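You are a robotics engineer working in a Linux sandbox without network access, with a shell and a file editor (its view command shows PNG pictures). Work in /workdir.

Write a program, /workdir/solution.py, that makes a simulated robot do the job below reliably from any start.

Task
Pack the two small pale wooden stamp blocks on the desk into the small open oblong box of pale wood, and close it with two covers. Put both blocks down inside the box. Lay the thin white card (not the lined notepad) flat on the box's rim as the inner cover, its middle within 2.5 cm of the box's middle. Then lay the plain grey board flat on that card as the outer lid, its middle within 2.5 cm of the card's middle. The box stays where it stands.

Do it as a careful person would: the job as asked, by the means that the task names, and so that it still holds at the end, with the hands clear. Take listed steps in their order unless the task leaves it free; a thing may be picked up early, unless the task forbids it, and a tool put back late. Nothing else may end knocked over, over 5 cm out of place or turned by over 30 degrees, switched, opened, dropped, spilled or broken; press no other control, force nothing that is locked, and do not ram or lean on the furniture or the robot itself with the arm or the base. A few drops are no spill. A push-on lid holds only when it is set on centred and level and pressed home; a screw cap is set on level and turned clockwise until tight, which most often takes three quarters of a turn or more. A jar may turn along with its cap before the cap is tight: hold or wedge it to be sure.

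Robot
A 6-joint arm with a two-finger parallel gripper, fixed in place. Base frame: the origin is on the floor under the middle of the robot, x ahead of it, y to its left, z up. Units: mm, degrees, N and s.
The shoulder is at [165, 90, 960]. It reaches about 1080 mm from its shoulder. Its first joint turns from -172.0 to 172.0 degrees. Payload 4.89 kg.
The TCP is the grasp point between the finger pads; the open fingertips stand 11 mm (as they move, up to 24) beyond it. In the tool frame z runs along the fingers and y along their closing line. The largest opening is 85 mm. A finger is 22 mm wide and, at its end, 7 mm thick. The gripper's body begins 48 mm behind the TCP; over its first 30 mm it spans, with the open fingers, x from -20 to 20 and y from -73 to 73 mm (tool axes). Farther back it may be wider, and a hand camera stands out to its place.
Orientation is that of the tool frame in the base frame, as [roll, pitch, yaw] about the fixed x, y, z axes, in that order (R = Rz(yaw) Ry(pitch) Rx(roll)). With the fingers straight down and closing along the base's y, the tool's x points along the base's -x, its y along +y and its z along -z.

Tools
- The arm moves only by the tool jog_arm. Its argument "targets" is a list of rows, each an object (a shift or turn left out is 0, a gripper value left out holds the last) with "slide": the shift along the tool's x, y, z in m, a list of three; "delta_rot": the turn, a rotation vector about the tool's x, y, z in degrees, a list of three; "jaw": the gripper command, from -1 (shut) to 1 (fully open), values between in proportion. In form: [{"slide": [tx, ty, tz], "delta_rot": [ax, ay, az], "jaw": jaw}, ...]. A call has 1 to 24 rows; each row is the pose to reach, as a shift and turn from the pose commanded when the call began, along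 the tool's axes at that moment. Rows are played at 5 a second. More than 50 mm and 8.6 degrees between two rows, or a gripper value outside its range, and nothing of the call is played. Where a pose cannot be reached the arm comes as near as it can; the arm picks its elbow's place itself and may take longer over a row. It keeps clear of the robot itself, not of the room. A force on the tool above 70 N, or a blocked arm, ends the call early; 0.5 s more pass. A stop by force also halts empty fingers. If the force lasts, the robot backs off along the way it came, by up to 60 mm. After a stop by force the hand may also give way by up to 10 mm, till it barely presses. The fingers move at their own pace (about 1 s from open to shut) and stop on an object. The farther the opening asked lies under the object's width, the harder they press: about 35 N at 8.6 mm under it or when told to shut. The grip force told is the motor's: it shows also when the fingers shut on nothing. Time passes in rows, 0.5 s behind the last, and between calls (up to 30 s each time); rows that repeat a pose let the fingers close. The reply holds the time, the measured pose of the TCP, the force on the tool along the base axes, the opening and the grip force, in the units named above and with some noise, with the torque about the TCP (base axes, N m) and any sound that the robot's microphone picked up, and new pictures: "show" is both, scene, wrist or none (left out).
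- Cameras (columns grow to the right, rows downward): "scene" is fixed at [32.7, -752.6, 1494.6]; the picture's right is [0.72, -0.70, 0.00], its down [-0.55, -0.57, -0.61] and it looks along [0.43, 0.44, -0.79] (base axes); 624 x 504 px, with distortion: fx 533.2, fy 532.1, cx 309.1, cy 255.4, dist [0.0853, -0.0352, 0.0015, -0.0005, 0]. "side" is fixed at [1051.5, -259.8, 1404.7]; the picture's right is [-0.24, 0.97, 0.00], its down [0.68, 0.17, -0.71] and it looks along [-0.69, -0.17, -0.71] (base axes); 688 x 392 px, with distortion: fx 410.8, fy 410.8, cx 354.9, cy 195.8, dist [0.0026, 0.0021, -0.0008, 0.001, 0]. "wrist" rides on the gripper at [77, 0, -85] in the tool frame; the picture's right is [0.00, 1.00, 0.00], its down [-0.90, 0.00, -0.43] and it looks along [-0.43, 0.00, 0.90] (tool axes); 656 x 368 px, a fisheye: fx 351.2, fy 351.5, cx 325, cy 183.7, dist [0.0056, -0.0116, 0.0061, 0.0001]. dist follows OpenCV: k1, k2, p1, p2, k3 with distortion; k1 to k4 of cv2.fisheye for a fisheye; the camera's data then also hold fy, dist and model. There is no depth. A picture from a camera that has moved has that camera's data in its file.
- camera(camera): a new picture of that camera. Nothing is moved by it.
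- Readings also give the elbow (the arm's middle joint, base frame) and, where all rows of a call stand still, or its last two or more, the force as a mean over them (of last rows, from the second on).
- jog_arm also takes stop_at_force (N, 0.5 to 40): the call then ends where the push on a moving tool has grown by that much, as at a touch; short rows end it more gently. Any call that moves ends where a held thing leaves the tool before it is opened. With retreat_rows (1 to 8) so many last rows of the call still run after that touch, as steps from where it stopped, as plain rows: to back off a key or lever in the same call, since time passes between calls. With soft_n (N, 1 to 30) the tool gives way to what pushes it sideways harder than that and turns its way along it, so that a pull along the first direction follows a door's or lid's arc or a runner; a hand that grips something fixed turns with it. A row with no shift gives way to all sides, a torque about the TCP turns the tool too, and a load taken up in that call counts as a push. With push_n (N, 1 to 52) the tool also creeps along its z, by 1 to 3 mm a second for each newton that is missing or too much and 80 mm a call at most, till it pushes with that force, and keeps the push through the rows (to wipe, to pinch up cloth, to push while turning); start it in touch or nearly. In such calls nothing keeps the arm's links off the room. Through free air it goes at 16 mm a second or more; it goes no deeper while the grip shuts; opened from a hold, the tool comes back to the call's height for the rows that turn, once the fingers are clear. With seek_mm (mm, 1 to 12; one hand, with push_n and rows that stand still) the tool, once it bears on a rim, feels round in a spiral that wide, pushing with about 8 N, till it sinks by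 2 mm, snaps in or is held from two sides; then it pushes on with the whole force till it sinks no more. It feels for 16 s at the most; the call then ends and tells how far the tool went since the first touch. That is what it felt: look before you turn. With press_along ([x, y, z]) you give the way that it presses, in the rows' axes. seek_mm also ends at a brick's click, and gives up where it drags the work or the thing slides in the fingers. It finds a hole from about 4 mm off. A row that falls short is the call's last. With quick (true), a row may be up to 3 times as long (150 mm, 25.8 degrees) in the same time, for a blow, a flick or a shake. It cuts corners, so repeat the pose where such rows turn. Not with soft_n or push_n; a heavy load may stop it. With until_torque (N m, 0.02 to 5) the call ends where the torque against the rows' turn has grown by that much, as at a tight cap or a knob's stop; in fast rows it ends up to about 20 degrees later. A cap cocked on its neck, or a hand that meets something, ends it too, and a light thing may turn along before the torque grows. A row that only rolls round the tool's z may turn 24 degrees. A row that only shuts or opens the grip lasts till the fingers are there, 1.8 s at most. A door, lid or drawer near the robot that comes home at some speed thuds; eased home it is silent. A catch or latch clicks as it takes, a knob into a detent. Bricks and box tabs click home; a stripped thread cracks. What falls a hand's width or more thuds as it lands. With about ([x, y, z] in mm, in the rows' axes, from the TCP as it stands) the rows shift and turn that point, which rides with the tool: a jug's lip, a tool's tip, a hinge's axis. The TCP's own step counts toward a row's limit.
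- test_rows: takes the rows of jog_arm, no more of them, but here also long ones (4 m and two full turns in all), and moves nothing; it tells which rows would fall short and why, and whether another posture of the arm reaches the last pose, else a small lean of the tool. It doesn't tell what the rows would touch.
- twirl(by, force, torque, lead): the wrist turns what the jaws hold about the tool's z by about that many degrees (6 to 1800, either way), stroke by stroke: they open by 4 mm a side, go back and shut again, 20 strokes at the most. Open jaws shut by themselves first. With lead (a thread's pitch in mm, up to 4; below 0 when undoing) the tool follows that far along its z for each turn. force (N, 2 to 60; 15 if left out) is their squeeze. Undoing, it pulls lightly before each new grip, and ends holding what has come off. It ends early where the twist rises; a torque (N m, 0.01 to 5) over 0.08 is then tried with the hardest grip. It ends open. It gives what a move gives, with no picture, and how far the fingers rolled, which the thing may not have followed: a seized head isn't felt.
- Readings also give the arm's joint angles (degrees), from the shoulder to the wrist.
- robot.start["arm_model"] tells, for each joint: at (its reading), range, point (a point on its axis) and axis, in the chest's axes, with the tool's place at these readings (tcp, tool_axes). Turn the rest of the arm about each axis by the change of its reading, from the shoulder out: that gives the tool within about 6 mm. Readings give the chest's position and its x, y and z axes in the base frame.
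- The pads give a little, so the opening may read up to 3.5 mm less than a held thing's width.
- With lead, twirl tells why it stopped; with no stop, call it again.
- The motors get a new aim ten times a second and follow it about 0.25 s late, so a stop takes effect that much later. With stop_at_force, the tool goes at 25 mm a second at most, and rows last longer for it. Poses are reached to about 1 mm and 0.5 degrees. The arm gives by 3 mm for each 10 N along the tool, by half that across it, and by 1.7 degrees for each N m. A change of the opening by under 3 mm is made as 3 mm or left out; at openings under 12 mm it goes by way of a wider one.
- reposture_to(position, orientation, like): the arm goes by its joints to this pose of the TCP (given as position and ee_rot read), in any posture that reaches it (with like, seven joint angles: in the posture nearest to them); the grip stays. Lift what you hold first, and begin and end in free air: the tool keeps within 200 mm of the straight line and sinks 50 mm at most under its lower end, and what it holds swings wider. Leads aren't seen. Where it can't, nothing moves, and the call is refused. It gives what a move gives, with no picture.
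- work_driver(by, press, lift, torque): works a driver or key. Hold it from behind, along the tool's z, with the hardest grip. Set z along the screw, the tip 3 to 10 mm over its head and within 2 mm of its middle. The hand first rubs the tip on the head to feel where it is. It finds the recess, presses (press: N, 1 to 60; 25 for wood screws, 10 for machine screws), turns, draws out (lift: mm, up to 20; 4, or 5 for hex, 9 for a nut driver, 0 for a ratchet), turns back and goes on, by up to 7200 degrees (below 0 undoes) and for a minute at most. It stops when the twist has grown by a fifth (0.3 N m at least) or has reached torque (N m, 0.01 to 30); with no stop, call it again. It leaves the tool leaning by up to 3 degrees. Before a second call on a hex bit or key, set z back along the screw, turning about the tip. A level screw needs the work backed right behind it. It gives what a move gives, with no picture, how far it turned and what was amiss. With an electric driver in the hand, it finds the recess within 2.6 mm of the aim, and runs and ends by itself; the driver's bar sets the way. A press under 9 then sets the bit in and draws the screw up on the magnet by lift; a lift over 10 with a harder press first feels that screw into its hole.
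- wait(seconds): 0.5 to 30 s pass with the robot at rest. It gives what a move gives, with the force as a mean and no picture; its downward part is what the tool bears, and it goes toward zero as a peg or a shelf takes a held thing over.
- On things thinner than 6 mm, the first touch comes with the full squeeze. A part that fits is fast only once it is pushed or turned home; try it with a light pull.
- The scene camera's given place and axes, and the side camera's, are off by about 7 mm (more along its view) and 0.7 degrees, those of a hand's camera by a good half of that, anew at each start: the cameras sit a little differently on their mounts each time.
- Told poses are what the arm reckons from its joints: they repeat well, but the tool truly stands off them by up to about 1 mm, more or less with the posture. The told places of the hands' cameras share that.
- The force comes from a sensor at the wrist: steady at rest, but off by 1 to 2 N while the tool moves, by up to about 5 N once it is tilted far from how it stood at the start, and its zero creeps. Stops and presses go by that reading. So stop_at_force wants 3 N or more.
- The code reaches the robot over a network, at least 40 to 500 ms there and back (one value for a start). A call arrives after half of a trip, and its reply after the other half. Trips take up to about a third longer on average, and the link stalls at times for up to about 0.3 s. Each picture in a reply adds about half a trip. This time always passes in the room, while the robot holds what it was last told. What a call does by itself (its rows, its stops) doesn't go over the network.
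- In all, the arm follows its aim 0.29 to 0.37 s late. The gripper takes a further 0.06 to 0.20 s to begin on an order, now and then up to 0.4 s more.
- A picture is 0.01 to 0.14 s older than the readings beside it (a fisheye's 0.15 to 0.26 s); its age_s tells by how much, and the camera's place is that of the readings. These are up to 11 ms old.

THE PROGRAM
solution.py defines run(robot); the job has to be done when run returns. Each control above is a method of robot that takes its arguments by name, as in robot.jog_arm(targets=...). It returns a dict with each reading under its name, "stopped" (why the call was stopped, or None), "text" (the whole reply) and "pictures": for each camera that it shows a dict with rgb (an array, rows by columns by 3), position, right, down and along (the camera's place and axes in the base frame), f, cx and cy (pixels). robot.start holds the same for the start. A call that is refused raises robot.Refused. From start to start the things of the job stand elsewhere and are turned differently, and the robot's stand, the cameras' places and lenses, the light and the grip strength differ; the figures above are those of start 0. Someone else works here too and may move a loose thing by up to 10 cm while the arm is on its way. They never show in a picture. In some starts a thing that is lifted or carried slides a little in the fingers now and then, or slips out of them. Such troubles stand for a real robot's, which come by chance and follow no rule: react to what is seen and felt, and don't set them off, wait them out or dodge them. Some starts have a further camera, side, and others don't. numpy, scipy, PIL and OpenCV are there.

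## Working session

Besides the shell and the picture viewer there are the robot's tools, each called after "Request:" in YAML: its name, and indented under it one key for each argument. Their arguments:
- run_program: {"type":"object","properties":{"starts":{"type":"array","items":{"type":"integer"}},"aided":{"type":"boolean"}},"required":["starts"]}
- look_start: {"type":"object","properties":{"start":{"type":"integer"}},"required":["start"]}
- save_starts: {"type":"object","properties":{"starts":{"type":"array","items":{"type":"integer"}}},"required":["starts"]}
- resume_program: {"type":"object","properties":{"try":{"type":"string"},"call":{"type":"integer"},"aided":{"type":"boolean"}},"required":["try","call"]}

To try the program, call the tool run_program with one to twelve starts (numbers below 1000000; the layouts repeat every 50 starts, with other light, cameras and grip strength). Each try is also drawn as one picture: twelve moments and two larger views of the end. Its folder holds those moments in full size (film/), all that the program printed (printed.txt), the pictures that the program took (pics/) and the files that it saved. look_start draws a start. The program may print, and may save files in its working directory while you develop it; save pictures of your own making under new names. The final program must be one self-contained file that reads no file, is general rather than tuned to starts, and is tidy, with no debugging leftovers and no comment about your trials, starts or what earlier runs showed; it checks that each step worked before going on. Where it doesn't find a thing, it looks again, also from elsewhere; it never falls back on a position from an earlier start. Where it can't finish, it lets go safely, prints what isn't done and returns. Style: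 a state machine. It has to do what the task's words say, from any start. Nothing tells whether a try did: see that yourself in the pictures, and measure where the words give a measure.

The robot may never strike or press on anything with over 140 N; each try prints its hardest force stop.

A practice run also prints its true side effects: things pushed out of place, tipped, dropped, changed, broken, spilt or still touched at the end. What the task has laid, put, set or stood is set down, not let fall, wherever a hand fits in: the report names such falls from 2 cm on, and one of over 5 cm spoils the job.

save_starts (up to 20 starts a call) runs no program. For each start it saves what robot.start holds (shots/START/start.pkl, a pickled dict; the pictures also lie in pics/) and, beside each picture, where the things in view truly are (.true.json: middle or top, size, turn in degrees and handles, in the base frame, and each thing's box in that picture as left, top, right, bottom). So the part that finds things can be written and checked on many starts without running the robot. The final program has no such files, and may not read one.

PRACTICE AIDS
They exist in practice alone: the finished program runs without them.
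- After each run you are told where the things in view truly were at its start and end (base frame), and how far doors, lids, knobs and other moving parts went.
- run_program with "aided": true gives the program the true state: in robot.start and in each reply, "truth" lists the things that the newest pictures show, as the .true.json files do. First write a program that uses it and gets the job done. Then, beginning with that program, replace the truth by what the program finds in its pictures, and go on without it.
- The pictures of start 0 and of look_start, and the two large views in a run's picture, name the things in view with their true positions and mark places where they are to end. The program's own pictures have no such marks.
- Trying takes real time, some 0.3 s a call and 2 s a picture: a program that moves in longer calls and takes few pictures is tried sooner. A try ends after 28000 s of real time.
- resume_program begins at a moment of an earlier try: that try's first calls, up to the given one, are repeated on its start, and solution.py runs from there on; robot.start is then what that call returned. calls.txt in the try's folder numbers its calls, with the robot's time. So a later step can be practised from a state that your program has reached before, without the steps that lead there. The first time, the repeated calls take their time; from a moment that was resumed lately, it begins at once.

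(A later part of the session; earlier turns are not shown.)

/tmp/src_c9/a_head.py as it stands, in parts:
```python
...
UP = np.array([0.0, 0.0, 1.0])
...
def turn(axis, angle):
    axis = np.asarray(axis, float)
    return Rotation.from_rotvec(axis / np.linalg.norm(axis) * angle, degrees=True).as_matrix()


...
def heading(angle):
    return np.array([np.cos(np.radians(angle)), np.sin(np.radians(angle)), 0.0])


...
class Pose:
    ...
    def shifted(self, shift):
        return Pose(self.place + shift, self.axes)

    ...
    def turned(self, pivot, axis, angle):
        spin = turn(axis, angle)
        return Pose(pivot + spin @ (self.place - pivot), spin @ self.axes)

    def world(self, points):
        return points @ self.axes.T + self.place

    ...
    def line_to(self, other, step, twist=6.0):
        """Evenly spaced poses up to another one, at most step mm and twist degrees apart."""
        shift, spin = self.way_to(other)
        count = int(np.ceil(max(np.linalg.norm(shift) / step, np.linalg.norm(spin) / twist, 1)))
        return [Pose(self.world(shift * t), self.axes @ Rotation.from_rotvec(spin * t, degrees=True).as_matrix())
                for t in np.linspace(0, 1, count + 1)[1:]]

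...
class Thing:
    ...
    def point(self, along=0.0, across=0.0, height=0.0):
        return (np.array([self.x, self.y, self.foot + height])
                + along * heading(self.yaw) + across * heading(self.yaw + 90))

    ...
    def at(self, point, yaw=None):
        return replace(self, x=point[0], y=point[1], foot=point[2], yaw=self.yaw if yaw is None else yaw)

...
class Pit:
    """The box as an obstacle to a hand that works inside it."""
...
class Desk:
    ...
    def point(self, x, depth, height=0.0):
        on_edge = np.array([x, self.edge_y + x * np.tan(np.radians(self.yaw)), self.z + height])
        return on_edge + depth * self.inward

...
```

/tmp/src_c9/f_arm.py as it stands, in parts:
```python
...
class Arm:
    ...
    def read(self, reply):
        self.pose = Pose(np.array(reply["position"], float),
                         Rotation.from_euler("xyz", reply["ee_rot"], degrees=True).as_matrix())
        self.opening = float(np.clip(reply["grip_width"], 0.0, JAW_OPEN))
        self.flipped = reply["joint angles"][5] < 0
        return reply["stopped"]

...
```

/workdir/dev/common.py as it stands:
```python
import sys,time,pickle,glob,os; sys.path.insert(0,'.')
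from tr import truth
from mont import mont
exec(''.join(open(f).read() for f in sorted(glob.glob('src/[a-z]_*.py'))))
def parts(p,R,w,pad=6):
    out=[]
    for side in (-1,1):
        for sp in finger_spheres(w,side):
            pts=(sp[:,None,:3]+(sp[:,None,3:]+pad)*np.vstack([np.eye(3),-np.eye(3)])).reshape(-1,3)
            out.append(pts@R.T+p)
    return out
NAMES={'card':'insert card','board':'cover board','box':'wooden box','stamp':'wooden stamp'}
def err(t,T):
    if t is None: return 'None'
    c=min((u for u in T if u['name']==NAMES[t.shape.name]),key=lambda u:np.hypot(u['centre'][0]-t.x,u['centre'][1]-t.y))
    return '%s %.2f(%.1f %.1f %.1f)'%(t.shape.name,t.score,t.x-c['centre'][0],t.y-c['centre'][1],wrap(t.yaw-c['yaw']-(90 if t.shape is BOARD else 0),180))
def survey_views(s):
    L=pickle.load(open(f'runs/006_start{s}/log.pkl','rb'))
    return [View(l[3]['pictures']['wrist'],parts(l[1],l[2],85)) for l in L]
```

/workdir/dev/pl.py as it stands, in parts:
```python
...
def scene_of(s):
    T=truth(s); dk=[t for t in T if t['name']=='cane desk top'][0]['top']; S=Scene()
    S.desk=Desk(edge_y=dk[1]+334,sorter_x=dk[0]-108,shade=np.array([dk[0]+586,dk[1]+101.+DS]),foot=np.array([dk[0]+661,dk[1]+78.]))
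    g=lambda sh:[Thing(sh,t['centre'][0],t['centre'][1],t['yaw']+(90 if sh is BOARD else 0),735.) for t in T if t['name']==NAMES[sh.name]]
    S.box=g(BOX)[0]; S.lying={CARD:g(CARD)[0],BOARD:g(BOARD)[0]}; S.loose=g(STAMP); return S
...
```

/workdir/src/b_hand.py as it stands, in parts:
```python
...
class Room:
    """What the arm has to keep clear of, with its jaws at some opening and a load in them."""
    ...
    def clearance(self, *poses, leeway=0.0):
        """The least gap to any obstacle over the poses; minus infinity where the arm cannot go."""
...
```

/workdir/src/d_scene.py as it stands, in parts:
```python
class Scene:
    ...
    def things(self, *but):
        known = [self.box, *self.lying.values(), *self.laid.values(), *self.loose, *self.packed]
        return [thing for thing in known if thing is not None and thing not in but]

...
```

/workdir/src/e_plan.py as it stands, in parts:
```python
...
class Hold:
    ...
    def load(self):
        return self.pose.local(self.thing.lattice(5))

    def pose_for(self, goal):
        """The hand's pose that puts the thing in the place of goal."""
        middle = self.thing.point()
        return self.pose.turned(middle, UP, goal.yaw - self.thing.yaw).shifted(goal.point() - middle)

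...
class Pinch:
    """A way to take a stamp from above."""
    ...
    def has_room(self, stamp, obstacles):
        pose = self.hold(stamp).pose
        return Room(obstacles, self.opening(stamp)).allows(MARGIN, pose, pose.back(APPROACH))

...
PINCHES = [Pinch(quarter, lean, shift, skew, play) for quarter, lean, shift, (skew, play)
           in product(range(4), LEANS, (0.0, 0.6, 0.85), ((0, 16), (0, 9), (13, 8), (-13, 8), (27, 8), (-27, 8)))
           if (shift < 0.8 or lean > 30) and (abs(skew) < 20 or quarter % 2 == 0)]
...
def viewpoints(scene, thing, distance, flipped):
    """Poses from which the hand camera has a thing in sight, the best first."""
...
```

View /workdir/runs/026_start129/film.png

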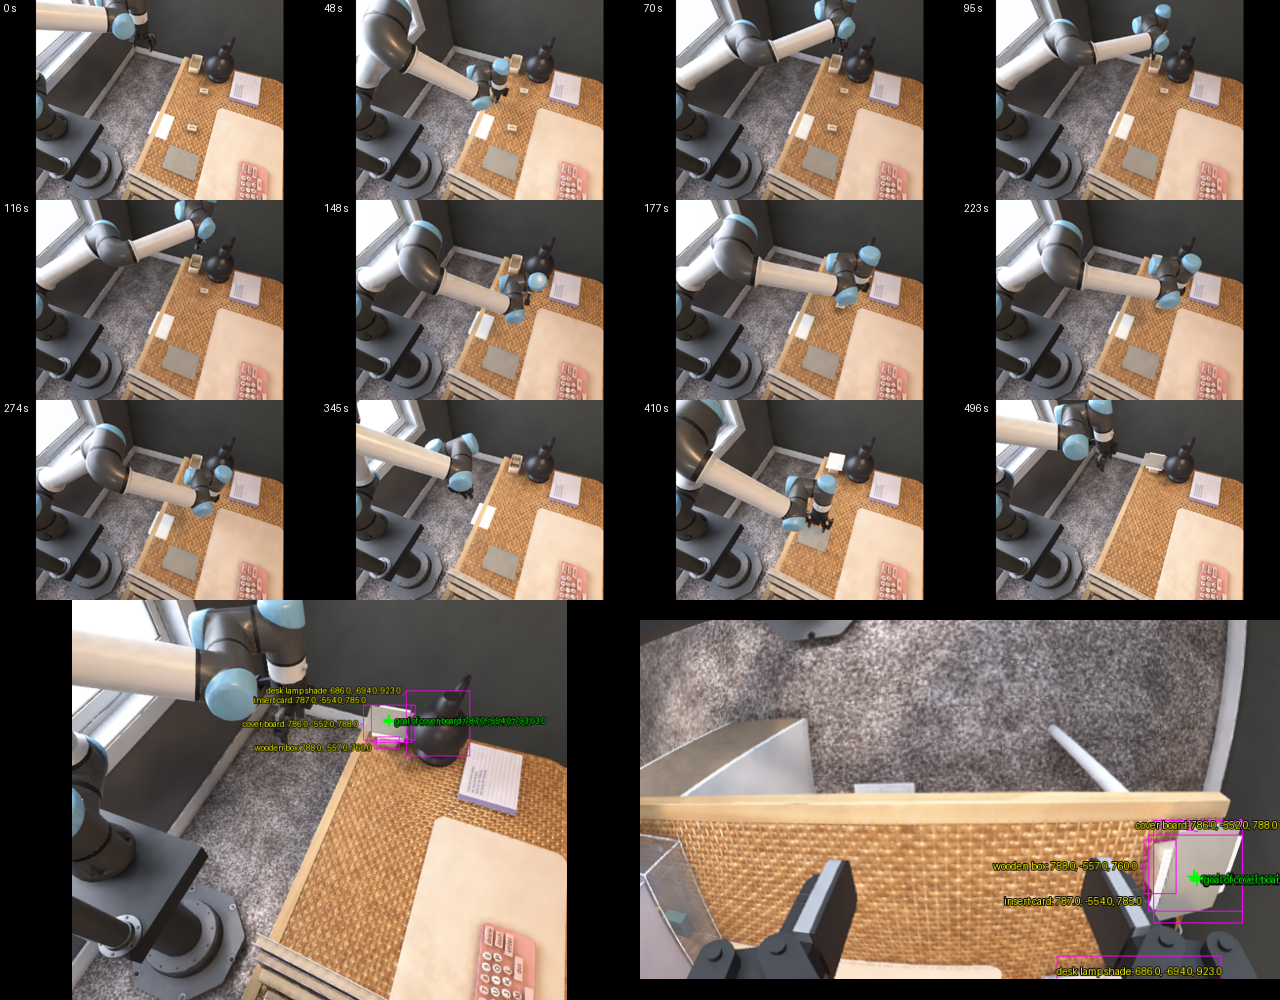

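Request:
run_program:
  starts: [40,41,42,43,44,45,46,47,48,49]

```text
start 40: the program ran to its end; ended at 308 s after 124 calls; force stops 0; side effects: none; picture: runs/027_start40/film.png
truly, at the start (base frame, mm): wooden stamp middle [653.0, -444.0, 746.0], turned -81.0 degrees; wooden box middle [651.0, -527.0, 760.0], turned 5.0 degrees; wooden stamp middle [485.0, -609.0, 746.0], turned 164.0 degrees; insert card middle [468.0, -499.0, 735.0], turned 0.0 degrees; cane desk top top [150.0, -745.0, 735.0], turned 0.0 degrees; cover board middle [217.0, -486.0, 737.0], turned 0.0 degrees; desk lamp shade middle [736.0, -644.0, 923.0], turned to -0.0 degrees (shut 0.0, open 50.0)
truly, at the end (base frame, mm): wooden stamp middle [630.0, -528.0, 751.0], turned -85.0 degrees; wooden box middle [651.0, -527.0, 760.0], turned 5.0 degrees; wooden stamp middle [688.0, -523.0, 751.0], turned 96.0 degrees; insert card middle [649.0, -520.0, 785.0], turned 5.0 degrees; cane desk top top [150.0, -745.0, 735.0], turned 0.0 degrees; cover board middle [650.0, -517.0, 788.0], turned 5.0 degrees; desk lamp shade middle [736.0, -644.0, 923.0], turned to -0.0 degrees (shut 0.0, open 50.0)
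truly, parts that move: desk lamp shade turns from 0 (shut) to 50 (open) degrees: -0 at the start, -0 to -0 on the way, -0 at the end; keyboard delete key slides from 0 (shut) to 2 (open) mm: -0 at the start, -0 to -0 on the way, -0 at the end; keyboard zero key slides from 0 (shut) to 2 (open) mm: -0 at the start, -0 to -0 on the way, -0 at the end; keyboard dash key slides from 0 (shut) to 2 (open) mm: -0 at the start, -0 to -0 on the way, -0 at the end; keyboard nine key slides from 0 (shut) to 2 (open) mm: -0 at the start, -0 to -0 on the way, -0 at the end; keyboard p key slides from 0 (shut) to 2 (open) mm: -0 at the start, -0 to -0 on the way, -0 at the end; keyboard eight key slides from 0 (shut) to 2 (open) mm: -0 at the start, -0 to -0 on the way, -0 at the end; keyboard enter key slides from 0 (shut) to 2 (open) mm: -0 at the start, -0 to -0 on the way, -0 at the end
Done.

start 41: the program ran to its end; ended at 443 s after 180 calls; force stops 0; side effects: none; picture: runs/027_start41/film.png
truly, at the start (base frame, mm): wooden stamp middle [422.0, -572.0, 746.0], turned 32.0 degrees; wooden box middle [682.0, -526.0, 760.0], turned 5.0 degrees; wooden stamp middle [582.0, -666.0, 746.0], turned 175.0 degrees; insert card middle [524.0, -462.0, 735.0], turned 0.0 degrees; cane desk top top [100.0, -745.0, 735.0], turned 0.0 degrees; cover board middle [228.0, -550.0, 737.0], turned 0.0 degrees
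truly, at the end (base frame, mm): wooden stamp middle [643.0, -529.0, 751.0], turned 94.0 degrees; wooden box middle [682.0, -526.0, 760.0], turned 5.0 degrees; wooden stamp middle [702.0, -527.0, 751.0], turned 95.0 degrees; insert card middle [680.0, -521.0, 785.0], turned 5.0 degrees; cane desk top top [100.0, -745.0, 735.0], turned 0.0 degrees; cover board middle [677.0, -518.0, 788.0], turned 5.0 degrees; desk lamp shade middle [686.0, -644.0, 923.0], turned to -0.0 degrees (shut 0.0, open 50.0)
truly, parts that move: desk lamp shade turns from 0 (shut) to 50 (open) degrees: -0 at the start, -0 to -0 on the way, -0 at the end; desk lamp button slides from 0 (shut) to 2 (open) mm: -0 at the start, -0 to -0 on the way, -0 at the end; keyboard delete key slides from 0 (shut) to 2 (open) mm: -0 at the start, -0 to -0 on the way, -0 at the end; keyboard zero key slides from 0 (shut) to 2 (open) mm: -0 at the start, -0 to -0 on the way, -0 at the end; keyboard dash key slides from 0 (shut) to 2 (open) mm: -0 at the start, -0 to -0 on the way, -0 at the end; keyboard enter key slides from 0 (shut) to 2 (open) mm: -0 at the start, -0 to -0 on the way, -0 at the end; keyboard p key slides from 0 (shut) to 2 (open) mm: -0 at the start, -0 to -0 on the way, -0 at the end; keyboard nine key slides from 0 (shut) to 2 (open) mm: -0 at the start, -0 to -0 on the way, -0 at the end
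TAKE_STAMP: the arm was stopped: stopped in row 6: the held thing left the tool; the commanded pose is now the measured one
TAKE_STAMP: the arm was stopped: stopped in row 5: the held thing left the tool; the commanded pose is now the measured one
Done.

start 42: the program ran to its end; ended at 365 s after 147 calls; force stops 0; side effects: none; picture: runs/027_start42/film.png
truly, at the start (base frame, mm): wooden stamp middle [408.0, -657.0, 746.0], turned 67.0 degrees; wooden box middle [614.0, -521.0, 760.0], turned 5.0 degrees; wooden stamp middle [168.0, -620.0, 746.0], turned -62.0 degrees; insert card middle [355.0, -556.0, 735.0], turned 0.0 degrees; cane desk top top [50.0, -745.0, 735.0], turned 0.0 degrees; cover board middle [61.0, -514.0, 737.0], turned 0.0 degrees
truly, at the end (base frame, mm): wooden stamp middle [591.0, -523.0, 751.0], turned 96.0 degrees; wooden box middle [614.0, -521.0, 760.0], turned 5.0 degrees; wooden stamp middle [650.0, -518.0, 751.0], turned 96.0 degrees; insert card middle [612.0, -518.0, 785.0], turned 5.0 degrees; cane desk top top [50.0, -745.0, 735.0], turned 0.0 degrees; cover board middle [610.0, -515.0, 788.0], turned 4.0 degrees; desk lamp shade middle [636.0, -644.0, 923.0], turned to -0.0 degrees (shut 0.0, open 50.0)
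truly, parts that move: desk lamp shade turns from 0 (shut) to 50 (open) degrees: -0 at the start, -0 to -0 on the way, -0 at the end; desk lamp button slides from 0 (shut) to 2 (open) mm: -0 at the start, -0 to -0 on the way, -0 at the end; keyboard delete key slides from 0 (shut) to 2 (open) mm: -0 at the start, -0 to -0 on the way, -0 at the end; keyboard zero key slides from 0 (shut) to 2 (open) mm: -0 at the start, -0 to -0 on the way, -0 at the end; keyboard nine key slides from 0 (shut) to 2 (open) mm: -0 at the start, -0 to -0 on the way, -0 at the end; keyboard eight key slides from 0 (shut) to 2 (open) mm: -0 at the start, -0 to -0 on the way, -0 at the end; keyboard dash key slides from 0 (shut) to 2 (open) mm: -0 at the start, -0 to -0 on the way, -0 at the end; keyboard p key slides from 0 (shut) to 2 (open) mm: -0 at the start, -0 to -0 on the way, -0 at the end
Done.

start 43: the program ran to its end; ended at 358 s after 132 calls; force stops 0; side effects: none; picture: runs/027_start43/film.png
truly, at the start (base frame, mm): wooden stamp middle [613.0, -581.0, 746.0], turned 138.0 degrees; wooden box middle [796.0, -494.0, 760.0], turned 5.0 degrees; wooden stamp middle [369.0, -653.0, 746.0], turned 61.0 degrees; insert card middle [390.0, -531.0, 735.0], turned 0.0 degrees; cane desk top top [150.0, -745.0, 735.0], turned 0.0 degrees; cover board middle [133.0, -488.0, 737.0], turned 0.0 degrees; file folder middle [18.0, -594.0, 987.0], turned -3.0 degrees
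truly, at the end (base frame, mm): wooden stamp middle [815.0, -492.0, 751.0], turned 95.0 degrees; wooden box middle [796.0, -494.0, 760.0], turned 5.0 degrees; wooden stamp middle [758.0, -497.0, 751.0], turned 94.0 degrees; insert card middle [794.0, -487.0, 785.0], turned 5.0 degrees; cane desk top top [150.0, -745.0, 735.0], turned 0.0 degrees; cover board middle [794.0, -482.0, 788.0], turned 9.0 degrees; desk lamp shade middle [736.0, -644.0, 923.0], turned to -0.0 degrees (shut 0.0, open 50.0)
truly, parts that move: desk lamp shade turns from 0 (shut) to 50 (open) degrees: -0 at the start, -0 to -0 on the way, -0 at the end; desk lamp button slides from 0 (shut) to 2 (open) mm: -0 at the start, -0 to -0 on the way, -0 at the end; keyboard delete key slides from 0 (shut) to 2 (open) mm: -0 at the start, -0 to -0 on the way, -0 at the end; keyboard dash key slides from 0 (shut) to 2 (open) mm: -0 at the start, -0 to -0 on the way, -0 at the end; keyboard zero key slides from 0 (shut) to 2 (open) mm: -0 at the start, -0 to -0 on the way, -0 at the end; keyboard nine key slides from 0 (shut) to 2 (open) mm: -0 at the start, -0 to -0 on the way, -0 at the end; keyboard p key slides from 0 (shut) to 2 (open) mm: -0 at the start, -0 to -0 on the way, -0 at the end; keyboard enter key slides from 0 (shut) to 2 (open) mm: -0 at the start, -0 to -0 on the way, -0 at the end
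Done.

start 44: the program ran to its end; ended at 377 s after 164 calls; force stops 0; side effects: none; picture: runs/027_start44/film.png
truly, at the start (base frame, mm): wooden stamp middle [558.0, -926.0, 746.0], turned 74.0 degrees; wooden box middle [594.0, -676.0, 760.0], turned 5.0 degrees; wooden stamp middle [345.0, -705.0, 746.0], turned 12.0 degrees; insert card middle [448.0, -530.0, 735.0], turned 0.0 degrees; cane desk top top [100.0, -795.0, 735.0], turned 0.0 degrees; cover board middle [243.0, -525.0, 737.0], turned 0.0 degrees; desk lamp shade middle [686.0, -694.0, 923.0], turned to -0.0 degrees (shut 0.0, open 50.0)
truly, at the end (base frame, mm): wooden stamp middle [558.0, -926.0, 746.0], turned 74.0 degrees; wooden box middle [594.0, -676.0, 760.0], turned 5.0 degrees; wooden stamp middle [381.0, -671.0, 746.0], turned 95.0 degrees; insert card middle [448.0, -530.0, 735.0], turned 0.0 degrees; cane desk top top [100.0, -795.0, 735.0], turned 0.0 degrees; cover board middle [243.0, -525.0, 737.0], turned 0.0 degrees; desk lamp shade middle [686.0, -694.0, 923.0], turned to -0.0 degrees (shut 0.0, open 50.0)
truly, parts that move: desk lamp shade turns from 0 (shut) to 50 (open) degrees: -0 at the start, -0 to -0 on the way, -0 at the end; desk lamp button slides from 0 (shut) to 2 (open) mm: -0 at the start, -0 to -0 on the way, -0 at the end; keyboard delete key slides from 0 (shut) to 2 (open) mm: -0 at the start, -0 to -0 on the way, -0 at the end; keyboard dash key slides from 0 (shut) to 2 (open) mm: -0 at the start, -0 to -0 on the way, -0 at the end; keyboard zero key slides from 0 (shut) to 2 (open) mm: -0 at the start, -0 to -0 on the way, -0 at the end; keyboard enter key slides from 0 (shut) to 2 (open) mm: -0 at the start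, -0 to -0 on the way, -0 at the end; keyboard p key slides from 0 (shut) to 2 (open) mm: -0 at the start, -0 to -0 on the way, -0 at the end; keyboard nine key slides from 0 (shut) to 2 (open) mm: -0 at the start, -0 to -0 on the way, -0 at the end
Not done: first stamp in the box, second stamp in the box, card on the box, board on the card.

start 45: the program ran to its end; ended at 395 s after 148 calls; force stops 0; side effects: none; picture: runs/027_start45/film.png
truly, at the start (base frame, mm): wooden stamp middle [623.0, -587.0, 746.0], turned -16.0 degrees; wooden box middle [769.0, -436.0, 760.0], turned 5.0 degrees; wooden stamp middle [220.0, -596.0, 746.0], turned 21.0 degrees; insert card middle [468.0, -478.0, 735.0], turned 0.0 degrees; cane desk top top [100.0, -695.0, 735.0], turned 0.0 degrees; cover board middle [150.0, -461.0, 737.0], turned 0.0 degrees; file folder middle [-32.0, -544.0, 987.0], turned -3.0 degrees; file folder middle [-48.0, -549.0, 984.0], turned -3.0 degrees; spiral notebook middle [-64.0, -553.0, 977.0], turned -3.0 degrees; desk lamp shade middle [686.0, -594.0, 923.0], turned to -0.0 degrees (shut 0.0, open 50.0); sketchbook middle [-80.0, -559.0, 962.0], turned -3.0 degrees; journal middle [-96.0, -559.0, 962.0], turned -3.0 degrees; keyboard delete key middle [226.0, -839.0, 754.0], slid to -0.0 (shut 0.0, open 2.0); desk mat middle [240.0, -835.0, 736.0], turned -1.0 degrees; keyboard zero key middle [181.0, -840.0, 754.0], slid to -0.0 (shut 0.0, open 2.0); keyboard dash key middle [227.0, -860.0, 754.0], slid to -0.0 (shut 0.0, open 2.0)
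truly, at the end (base frame, mm): wooden stamp middle [787.0, -434.0, 751.0], turned -85.0 degrees; wooden box middle [769.0, -436.0, 760.0], turned 5.0 degrees; wooden stamp middle [728.0, -437.0, 751.0], turned 94.0 degrees; insert card middle [769.0, -430.0, 785.0], turned 9.0 degrees; cane desk top top [100.0, -695.0, 735.0], turned 0.0 degrees; cover board middle [769.0, -425.0, 788.0], turned 9.0 degrees; desk lamp shade middle [686.0, -594.0, 923.0], turned to -0.0 degrees (shut 0.0, open 50.0)
truly, parts that move: desk lamp shade turns from 0 (shut) to 50 (open) degrees: -0 at the start, -0 to -0 on the way, -0 at the end; keyboard delete key slides from 0 (shut) to 2 (open) mm: -0 at the start, -0 to -0 on the way, -0 at the end; keyboard zero key slides from 0 (shut) to 2 (open) mm: -0 at the start, -0 to -0 on the way, -0 at the end; keyboard dash key slides from 0 (shut) to 2 (open) mm: -0 at the start, -0 to -0 on the way, -0 at the end; desk lamp button slides from 0 (shut) to 2 (open) mm: -0 at the start, -0 to -0 on the way, -0 at the end; keyboard nine key slides from 0 (shut) to 2 (open) mm: -0 at the start, -0 to -0 on the way, -0 at the end; keyboard eight key slides from 0 (shut) to 2 (open) mm: -0 at the start, -0 to -0 on the way, -0 at the end; keyboard p key slides from 0 (shut) to 2 (open) mm: -0 at the start, -0 to -0 on the way, -0 at the end
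Done.

start 46: the program ran to its end; ended at 308 s after 123 calls; force stops 0; side effects: none; picture: runs/027_start46/film.png
truly, at the start (base frame, mm): wooden stamp middle [585.0, -535.0, 746.0], turned 78.0 degrees; wooden box middle [692.0, -448.0, 760.0], turned 5.0 degrees; wooden stamp middle [367.0, -562.0, 746.0], turned 168.0 degrees; insert card middle [522.0, -414.0, 735.0], turned 0.0 degrees; cane desk top top [150.0, -695.0, 735.0], turned 0.0 degrees; cover board middle [360.0, -440.0, 737.0], turned 0.0 degrees
truly, at the end (base frame, mm): wooden stamp middle [674.0, -449.0, 751.0], turned 95.0 degrees; wooden box middle [692.0, -448.0, 760.0], turned 5.0 degrees; wooden stamp middle [731.0, -443.0, 751.0], turned 96.0 degrees; insert card middle [692.0, -442.0, 785.0], turned 5.0 degrees; cane desk top top [150.0, -695.0, 735.0], turned 0.0 degrees; cover board middle [691.0, -438.0, 788.0], turned 9.0 degrees; desk lamp shade middle [736.0, -594.0, 923.0], turned to -0.0 degrees (shut 0.0, open 50.0)
truly, parts that move: desk lamp shade turns from 0 (shut) to 50 (open) degrees: -0 at the start, -0 to -0 on the way, -0 at the end; desk lamp button slides from 0 (shut) to 2 (open) mm: -0 at the start, -0 to -0 on the way, -0 at the end; keyboard delete key slides from 0 (shut) to 2 (open) mm: -0 at the start, -0 to -0 on the way, -0 at the end; keyboard dash key slides from 0 (shut) to 2 (open) mm: -0 at the start, -0 to -0 on the way, -0 at the end; keyboard zero key slides from 0 (shut) to 2 (open) mm: -0 at the start, -0 to -0 on the way, -0 at the end; keyboard enter key slides from 0 (shut) to 2 (open) mm: -0 at the start, -0 to -0 on the way, -0 at the end; keyboard p key slides from 0 (shut) to 2 (open) mm: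 -0 at the start, -0 to -0 on the way, -0 at the end; keyboard nine key slides from 0 (shut) to 2 (open) mm: -0 at the start, -0 to -0 on the way, -0 at the end
Done.

start 47: the program ran to its end; ended at 407 s after 147 calls; force stops 0; side effects: none; picture: runs/027_start47/film.png
truly, at the start (base frame, mm): wooden stamp middle [620.0, -598.0, 746.0], turned -94.0 degrees; wooden box middle [812.0, -464.0, 760.0], turned 5.0 degrees; wooden stamp middle [637.0, -535.0, 746.0], turned 159.0 degrees; insert card middle [503.0, -438.0, 735.0], turned 0.0 degrees; cane desk top top [150.0, -695.0, 735.0], turned 0.0 degrees; cover board middle [175.0, -528.0, 737.0], turned 0.0 degrees; file folder middle [18.0, -544.0, 987.0], turned -3.0 degrees; file folder middle [2.0, -549.0, 984.0], turned -3.0 degrees; spiral notebook middle [-14.0, -553.0, 977.0], turned -3.0 degrees; sketchbook middle [-30.0, -559.0, 962.0], turned -3.0 degrees; journal middle [-46.0, -559.0, 962.0], turned -3.0 degrees; planner middle [-72.0, -557.0, 959.0], turned -3.0 degrees; book middle [-96.0, -571.0, 942.0], turned -3.0 degrees; file folder middle [-145.0, -538.0, 987.0], turned -3.0 degrees; book middle [-120.0, -570.0, 944.0], turned -3.0 degrees; padded envelope middle [-160.0, -538.0, 984.0], turned -3.0 degrees
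truly, at the end (base frame, mm): wooden stamp middle [774.0, -467.0, 751.0], turned -86.0 degrees; wooden box middle [812.0, -464.0, 760.0], turned 5.0 degrees; wooden stamp middle [833.0, -461.0, 751.0], turned 95.0 degrees; insert card middle [810.0, -459.0, 785.0], turned 9.0 degrees; cane desk top top [150.0, -695.0, 735.0], turned 0.0 degrees; cover board middle [810.0, -454.0, 788.0], turned 9.0 degrees; desk lamp shade middle [736.0, -594.0, 923.0], turned to -0.0 degrees (shut 0.0, open 50.0)
truly, parts that move: desk lamp shade turns from 0 (shut) to 50 (open) degrees: -0 at the start, -0 to -0 on the way, -0 at the end; desk lamp button slides from 0 (shut) to 2 (open) mm: -0 at the start, -0 to -0 on the way, -0 at the end; keyboard delete key slides from 0 (shut) to 2 (open) mm: -0 at the start, -0 to -0 on the way, -0 at the end; keyboard zero key slides from 0 (shut) to 2 (open) mm: -0 at the start, -0 to -0 on the way, -0 at the end; keyboard nine key slides from 0 (shut) to 2 (open) mm: -0 at the start, -0 to -0 on the way, -0 at the end; keyboard dash key slides from 0 (shut) to 2 (open) mm: -0 at the start, -0 to -0 on the way, -0 at the end; keyboard eight key slides from 0 (shut) to 2 (open) mm: -0 at the start, -0 to -0 on the way, -0 at the end; keyboard enter key slides from 0 (shut) to 2 (open) mm: -0 at the start, -0 to -0 on the way, -0 at the end
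Done.

start 48: the program ran to its end; ended at 310 s after 123 calls; force stops 0; side effects: none; picture: runs/027_start48/film.png
truly, at the start (base frame, mm): wooden stamp middle [442.0, -557.0, 746.0], turned 86.0 degrees; wooden box middle [790.0, -527.0, 760.0], turned 5.0 degrees; wooden stamp middle [564.0, -621.0, 746.0], turned 63.0 degrees; insert card middle [596.0, -512.0, 735.0], turned 0.0 degrees; cane desk top top [150.0, -745.0, 735.0], turned 0.0 degrees; cover board middle [326.0, -576.0, 737.0], turned 0.0 degrees; file folder middle [18.0, -594.0, 987.0], turned -3.0 degrees; file folder middle [2.0, -599.0, 984.0], turned -3.0 degrees; spiral notebook middle [-14.0, -603.0, 977.0], turned -3.0 degrees; journal middle [-46.0, -609.0, 962.0], turned -3.0 degrees; planner middle [-72.0, -607.0, 959.0], turned -3.0 degrees; book middle [-120.0, -620.0, 944.0], turned -3.0 degrees; file folder middle [-145.0, -588.0, 987.0], turned -3.0 degrees
truly, at the end (base frame, mm): wooden stamp middle [753.0, -531.0, 751.0], turned 94.0 degrees; wooden box middle [790.0, -527.0, 760.0], turned 5.0 degrees; wooden stamp middle [812.0, -526.0, 751.0], turned 95.0 degrees; insert card middle [789.0, -522.0, 785.0], turned 5.0 degrees; cane desk top top [150.0, -745.0, 735.0], turned 0.0 degrees; cover board middle [789.0, -518.0, 788.0], turned 5.0 degrees; desk lamp shade middle [736.0, -644.0, 923.0], turned to -0.0 degrees (shut 0.0, open 50.0)
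truly, parts that move: desk lamp shade turns from 0 (shut) to 50 (open) degrees: -0 at the start, -0 to -0 on the way, -0 at the end; desk lamp button slides from 0 (shut) to 2 (open) mm: -0 at the start, -0 to -0 on the way, -0 at the end; keyboard delete key slides from 0 (shut) to 2 (open) mm: -0 at the start, -0 to -0 on the way, -0 at the end; keyboard dash key slides from 0 (shut) to 2 (open) mm: -0 at the start, -0 to -0 on the way, -0 at the end; keyboard zero key slides from 0 (shut) to 2 (open) mm: -0 at the start, -0 to -0 on the way, -0 at the end; keyboard enter key slides from 0 (shut) to 2 (open) mm: -0 at the start, -0 to -0 on the way, -0 at the end; keyboard p key slides from 0 (shut) to 2 (open) mm: -0 at the start, -0 to -0 on the way, -0 at the end; keyboard nine key slides from 0 (shut) to 2 (open) mm: -0 at the start, -0 to -0 on the way, -0 at the end
Done.

start 49: the program ran to its end; ended at 408 s after 145 calls; force stops 0; side effects: none; picture: runs/027_start49/film.png
truly, at the start (base frame, mm): wooden stamp middle [602.0, -590.0, 746.0], turned -54.0 degrees; wooden box middle [756.0, -464.0, 760.0], turned 5.0 degrees; wooden stamp middle [466.0, -611.0, 746.0], turned 86.0 degrees; insert card middle [441.0, -428.0, 735.0], turned 0.0 degrees; cane desk top top [100.0, -695.0, 735.0], turned 0.0 degrees; cover board middle [288.0, -501.0, 737.0], turned 0.0 degrees; file folder middle [-32.0, -544.0, 987.0], turned -3.0 degrees; file folder middle [-48.0, -549.0, 984.0], turned -3.0 degrees; spiral notebook middle [-64.0, -553.0, 977.0], turned -3.0 degrees; journal middle [-96.0, -559.0, 962.0], turned -3.0 degrees; planner middle [-122.0, -557.0, 959.0], turned -3.0 degrees; acrylic file sorter middle [-165.0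, -535.0, 862.0], turned -3.0 degrees
truly, at the end (base frame, mm): wooden stamp middle [776.0, -462.0, 751.0], turned -85.0 degrees; wooden box middle [756.0, -464.0, 760.0], turned 5.0 degrees; wooden stamp middle [718.0, -468.0, 751.0], turned 94.0 degrees; insert card middle [755.0, -459.0, 785.0], turned 5.0 degrees; cover board middle [755.0, -454.0, 788.0], turned 10.0 degrees; desk lamp shade middle [686.0, -594.0, 923.0], turned to -0.0 degrees (shut 0.0, open 50.0)
truly, parts that move: desk lamp shade turns from 0 (shut) to 50 (open) degrees: -0 at the start, -0 to -0 on the way, -0 at the end; desk lamp button slides from 0 (shut) to 2 (open) mm: -0 at the start, -0 to -0 on the way, -0 at the end; keyboard delete key slides from 0 (shut) to 2 (open) mm: -0 at the start, -0 to -0 on the way, -0 at the end; keyboard dash key slides from 0 (shut) to 2 (open) mm: -0 at the start, -0 to -0 on the way, -0 at the end; keyboard enter key slides from 0 (shut) to 2 (open) mm: -0 at the start, -0 to -0 on the way, -0 at the end; keyboard zero key slides from 0 (shut) to 2 (open) mm: -0 at the start, -0 to -0 on the way, -0 at the end; keyboard p key slides from 0 (shut) to 2 (open) mm: -0 at the start, -0 to -0 on the way, -0 at the end; keyboard nine key slides from 0 (shut) to 2 (open) mm: -0 at the start, -0 to -0 on the way, -0 at the end
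Done.
```

```bash
cd /workdir
cp solution.py dev/solution_027.py; rm -rf /tmp/src_027; cp -r src /tmp/src_027; cp -r src dev/src_027; ls runs/027_start44/film | head -20
```

```text
00_0s.png
01_33s.png
02_57s.png
03_78s.png
04_98s.png
05_124s.png
06_163s.png
07_195s.png
08_233s.png
09_274s.png
10_324s.png
11_377s.png
```

Request:
save_starts:
  starts: [40,41,42,43,44,45,46,47,48,49]

```text
shots/40: start.pkl, pics/000_scene.true.json, pics/000_wrist.true.json, pics/000_side.true.json
shots/41: start.pkl, pics/000_scene.true.json, pics/000_wrist.true.json, pics/000_side.true.json
shots/42: start.pkl, pics/000_scene.true.json, pics/000_wrist.true.json, pics/000_side.true.json
shots/43: start.pkl, pics/000_scene.true.json, pics/000_wrist.true.json, pics/000_side.true.json
shots/44: start.pkl, pics/000_scene.true.json, pics/000_wrist.true.json, pics/000_side.true.json
shots/45: start.pkl, pics/000_scene.true.json, pics/000_wrist.true.json, pics/000_side.true.json
shots/46: start.pkl, pics/000_scene.true.json, pics/000_wrist.true.json, pics/000_side.true.json
shots/47: start.pkl, pics/000_scene.true.json, pics/000_wrist.true.json, pics/000_side.true.json
shots/48: start.pkl, pics/000_scene.true.json, pics/000_wrist.true.json, pics/000_side.true.json
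shots/49: start.pkl, pics/000_scene.true.json, pics/000_wrist.true.json, pics/000_side.true.json
```

View /workdir/runs/027_start44/film.png

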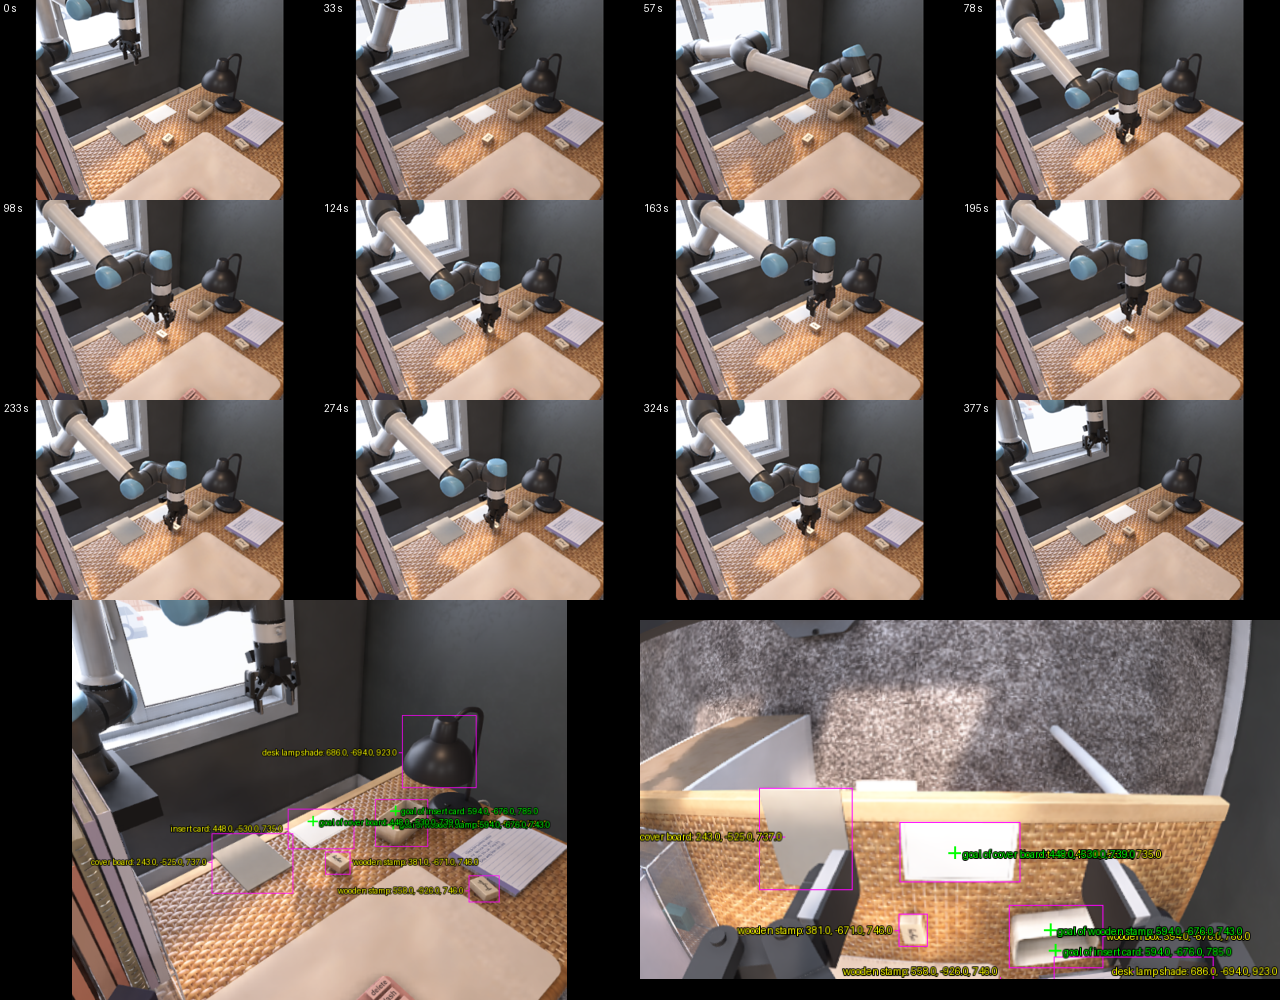

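```bash
cd /workdir; export OMP_NUM_THREADS=1; cat > /tmp/u1.py <<'E'
exec(open('/workdir/dev/pl.py').read().split('if __na'+'me__')[0])
S=scene_of(44); d=S.desk; box=S.box
print(d.shade,d.foot,box.xy)
far,near=sorted(S.loose,key=lambda t:t.y)
# C: far stamp
ok=[p for p in PINCHES if p.has_room(far,[d,*S.things(far)])]
print('far pinches',len(ok),[(p.quarter,p.lean,p.shift,p.skew,p.play) for p in ok][:14])
print('views far',len(viewpoints(S,far,200,False)),'box',len(viewpoints(S,box,240,False)))
# A: clearance of the set-down pose (lamp only / box only), by along, lean, tilt
def clr(pose,w,extra=()):
    return Room([d],w).clearance(pose),Room([Pit(box),*extra],w).clearance(pose)
st=near.at(near.point(),95)
for tilt in (0,8,14,20):
  for along in (-23,-10,6,20,38):
    best=[]
    for lean in (0,14,20,25,30,35,39,-14,-20,-25,-30):
      for shift in (0,.6):
        hold=Pinch(0,lean,shift).hold(st)
        for yaw in (90,-90):
            g=hold.thing.at(box.point(along,0,5),box.yaw+yaw); p=hold.pose_for(g)
            piv=box.point(along-17,0,5)
            p=p.turned(piv,heading(box.yaw+90),-tilt)
            a,b=clr(p,39); best.append((round(min(a,b),1),round(a,1),round(b,1),lean,shift,yaw))
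    print('tilt',tilt,'along',along,*[tuple(float(x) for x in b) for b in sorted(best)[::-1][:2]])
E
python3 /tmp/u1.py
```

```text
[ 686. -694.] [ 761. -717.] [ 594. -676.]
far pinches 17 [(0, 35, 0.6, 27, 8), (0, 35, 0.85, 27, 8), (0, 39, 0.6, 27, 8), (0, 39, 0.85, 27, 8), (0, 43, 0.0, 27, 8), (0, 43, 0.6, 27, 8), (0, 43, 0.85, 27, 8), (0, 46, 0.0, 27, 8), (0, 46, 0.6, 27, 8), (0, 46, 0.85, 27, 8), (0, 49, 0.0, 27, 8), (0, 49, 0.6, 27, 8), (1, 43, 0.85, -13, 8), (1, 46, 0.6, -13, 8)]
views far 9 box 39
tilt 0 along -23 (1.5, 1.5, 2.2, 20.0, 0.0, 90.0) (0.8, 7.0, 0.8, 25.0, 0.0, 90.0)
tilt 0 along -10 (-0.6, 0.6, -0.6, 30.0, 0.0, 90.0) (-2.6, -2.1, -2.6, 20.0, 0.6, 90.0)
tilt 0 along 6 (-6.1, -6.1, -5.3, 30.0, 0.6, 90.0) (-7.1, -0.3, -7.1, 35.0, 0.6, 90.0)
tilt 0 along 20 (-9.6, -9.6, -7.1, 35.0, 0.6, 90.0) (-11.7, -3.2, -11.7, 39.0, 0.6, 90.0)
tilt 0 along 38 (-11.7, -10.6, -11.7, 39.0, 0.6, 90.0) (-14.1, -14.1, -11.0, 35.0, 0.6, 90.0)
tilt 8 along -23 (-1.9, 12.1, -1.9, 14.0, 0.6, 90.0) (-1.9, 12.1, -1.9, 14.0, 0.0, 90.0)
tilt 8 along -10 (0.5, 5.4, 0.5, 20.0, 0.0, 90.0) (0.5, 5.4, 0.5, -20.0, 0.0, -90.0)
tilt 8 along 6 (-2.2, 1.5, -2.2, 30.0, 0.0, 90.0) (-2.3, -2.3, 1.1, 25.0, 0.0, 90.0)
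tilt 8 along 20 (-5.5, -4.0, -5.5, 35.0, 0.0, 90.0) (-6.6, -6.6, -5.0, 25.0, 0.6, 90.0)
tilt 8 along 38 (-8.6, -8.1, -8.6, 35.0, 0.6, 90.0) (-9.9, -2.8, -9.9, 39.0, 0.6, 90.0)
tilt 14 along -23 (-5.8, 11.0, -5.8, 20.0, 0.6, 90.0) (-5.8, 11.0, -5.8, 0.0, 0.6, 90.0)
tilt 14 along -10 (-2.6, 8.9, -2.6, 0.0, 0.6, 90.0) (-2.6, 5.5, -2.6, 0.0, 0.0, 90.0)
tilt 14 along 6 (1.3, 3.5, 1.3, 20.0, 0.0, 90.0) (1.3, 3.5, 1.3, -20.0, 0.0, -90.0)
tilt 14 along 20 (-2.7, -2.7, -1.3, 25.0, 0.0, 90.0) (-4.5, -4.5, 1.1, -30.0, 0.6, -90.0)
tilt 14 along 38 (-7.7, -5.6, -7.7, 35.0, 0.0, 90.0) (-8.0, -4.8, -8.0, 30.0, 0.6, 90.0)
tilt 20 along -23 (-8.8, 9.1, -8.8, 0.0, 0.6, 90.0) (-8.8, 7.6, -8.8, 0.0, 0.0, 90.0)
tilt 20 along -10 (-6.4, 6.9, -6.4, 0.0, 0.6, 90.0) (-6.4, 6.9, -6.4, 0.0, 0.6, -90.0)
tilt 20 along 6 (-3.3, 9.7, -3.3, -30.0, 0.6, -90.0) (-3.9, 7.5, -3.9, 25.0, 0.0, 90.0)
tilt 20 along 20 (1.4, 3.5, 1.4, 20.0, 0.0, 90.0) (1.4, 3.5, 1.4, -20.0, 0.0, -90.0)
tilt 20 along 38 (-4.8, -0.7, -4.8, 30.0, 0.0, 90.0) (-5.1, -5.1, -4.8, -30.0, 0.0, -90.0)
```

```bash
cd /workdir; export OMP_NUM_THREADS=1; cat > /tmp/u2.py <<'E'
exec(open('/workdir/dev/pl.py').read().split('if __na'+'me__')[0])
S=scene_of(44); d=S.desk; box=S.box
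far,near=sorted(S.loose,key=lambda t:t.y)
st=near.at(near.point(),95)
A,C=heading(box.yaw),heading(box.yaw+90)
def ways(hold,pose,up,packed):
    free=pose.shifted(20*up)
    R0=Room([d,Pit(box),*packed],39); R1=Room([d,Pit(box),*packed],39,hold.load())
    c0=R0.clearance(pose,*pose.line_to(free,7))
    if c0<2: return None
    out=[]
    for rise,al,ac,lean,tilt in product((58,65),(0,-13,-26),(0,12,24),(0,15,30),(0,-12,12)):
        ab=pose.turned(pose.place,A,-lean).turned(pose.place,C,tilt).shifted(rise*UP+al*A+ac*C)
        if R1.clearance(ab)<1: continue
        low=ab.world(hold.load())[:,2].min()-box.top
        if low<4: continue
        out.append((round(R1.clearance(*free.line_to(ab,6)),1),rise,al,ac,lean,tilt))
    return round(c0,1),sorted(out)[::-1][:2]
f=lambda r:(float(r[0]),[tuple(float(x) for x in o) for o in r[1]])
for along,tilt,packed in ((33,26,[]),(20,20,[]),(6,14,[]),(-20,0,[st.at(box.point(38,0,5),95)]),(-20,4,[st.at(box.point(38,0,5),95)]),(-23,0,[st.at(box.point(33,0,5),95)])):
  print('== along',along,'tilt',tilt)
  for lean,h in product((14,20,25,30),(0,3,6)):
    hold=Pinch(0,lean).hold(st)
    for yaw in (90,):
        g=hold.thing.at(box.point(along,0,5+h),box.yaw+yaw)
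        p=hold.pose_for(g).turned(box.point(along-17,0,5+h),C,-tilt)
        r=ways(hold,p,turn(C,-tilt)@UP,packed)
        if r: print('  lean',lean,'h',h,*f(r))
E
time python3 /tmp/u2.py
```

```text
== along 33 tilt 26
== along 20 tilt 20
== along 6 tilt 14
== along -20 tilt 0
  lean 25 h 3 2.3 [(1.7, 58.0, -26.0, 24.0, 30.0, 12.0), (1.4, 58.0, -13.0, 24.0, 30.0, 12.0)]
  lean 30 h 6 4.0 [(2.4, 58.0, -26.0, 24.0, 30.0, 12.0), (2.3, 58.0, -13.0, 24.0, 30.0, 12.0)]
== along -20 tilt 4
== along -23 tilt 0
  lean 25 h 3 3.8 [(1.9, 58.0, -13.0, 24.0, 30.0, 12.0), (1.3, 58.0, 0.0, 24.0, 30.0, 12.0)]
  lean 30 h 6 4.0 [(2.2, 58.0, 0.0, 24.0, 30.0, 12.0), (2.0, 58.0, 0.0, 12.0, 30.0, 12.0)]
real	0m2.018s
user	0m1.954s
sys	0m0.036s
```

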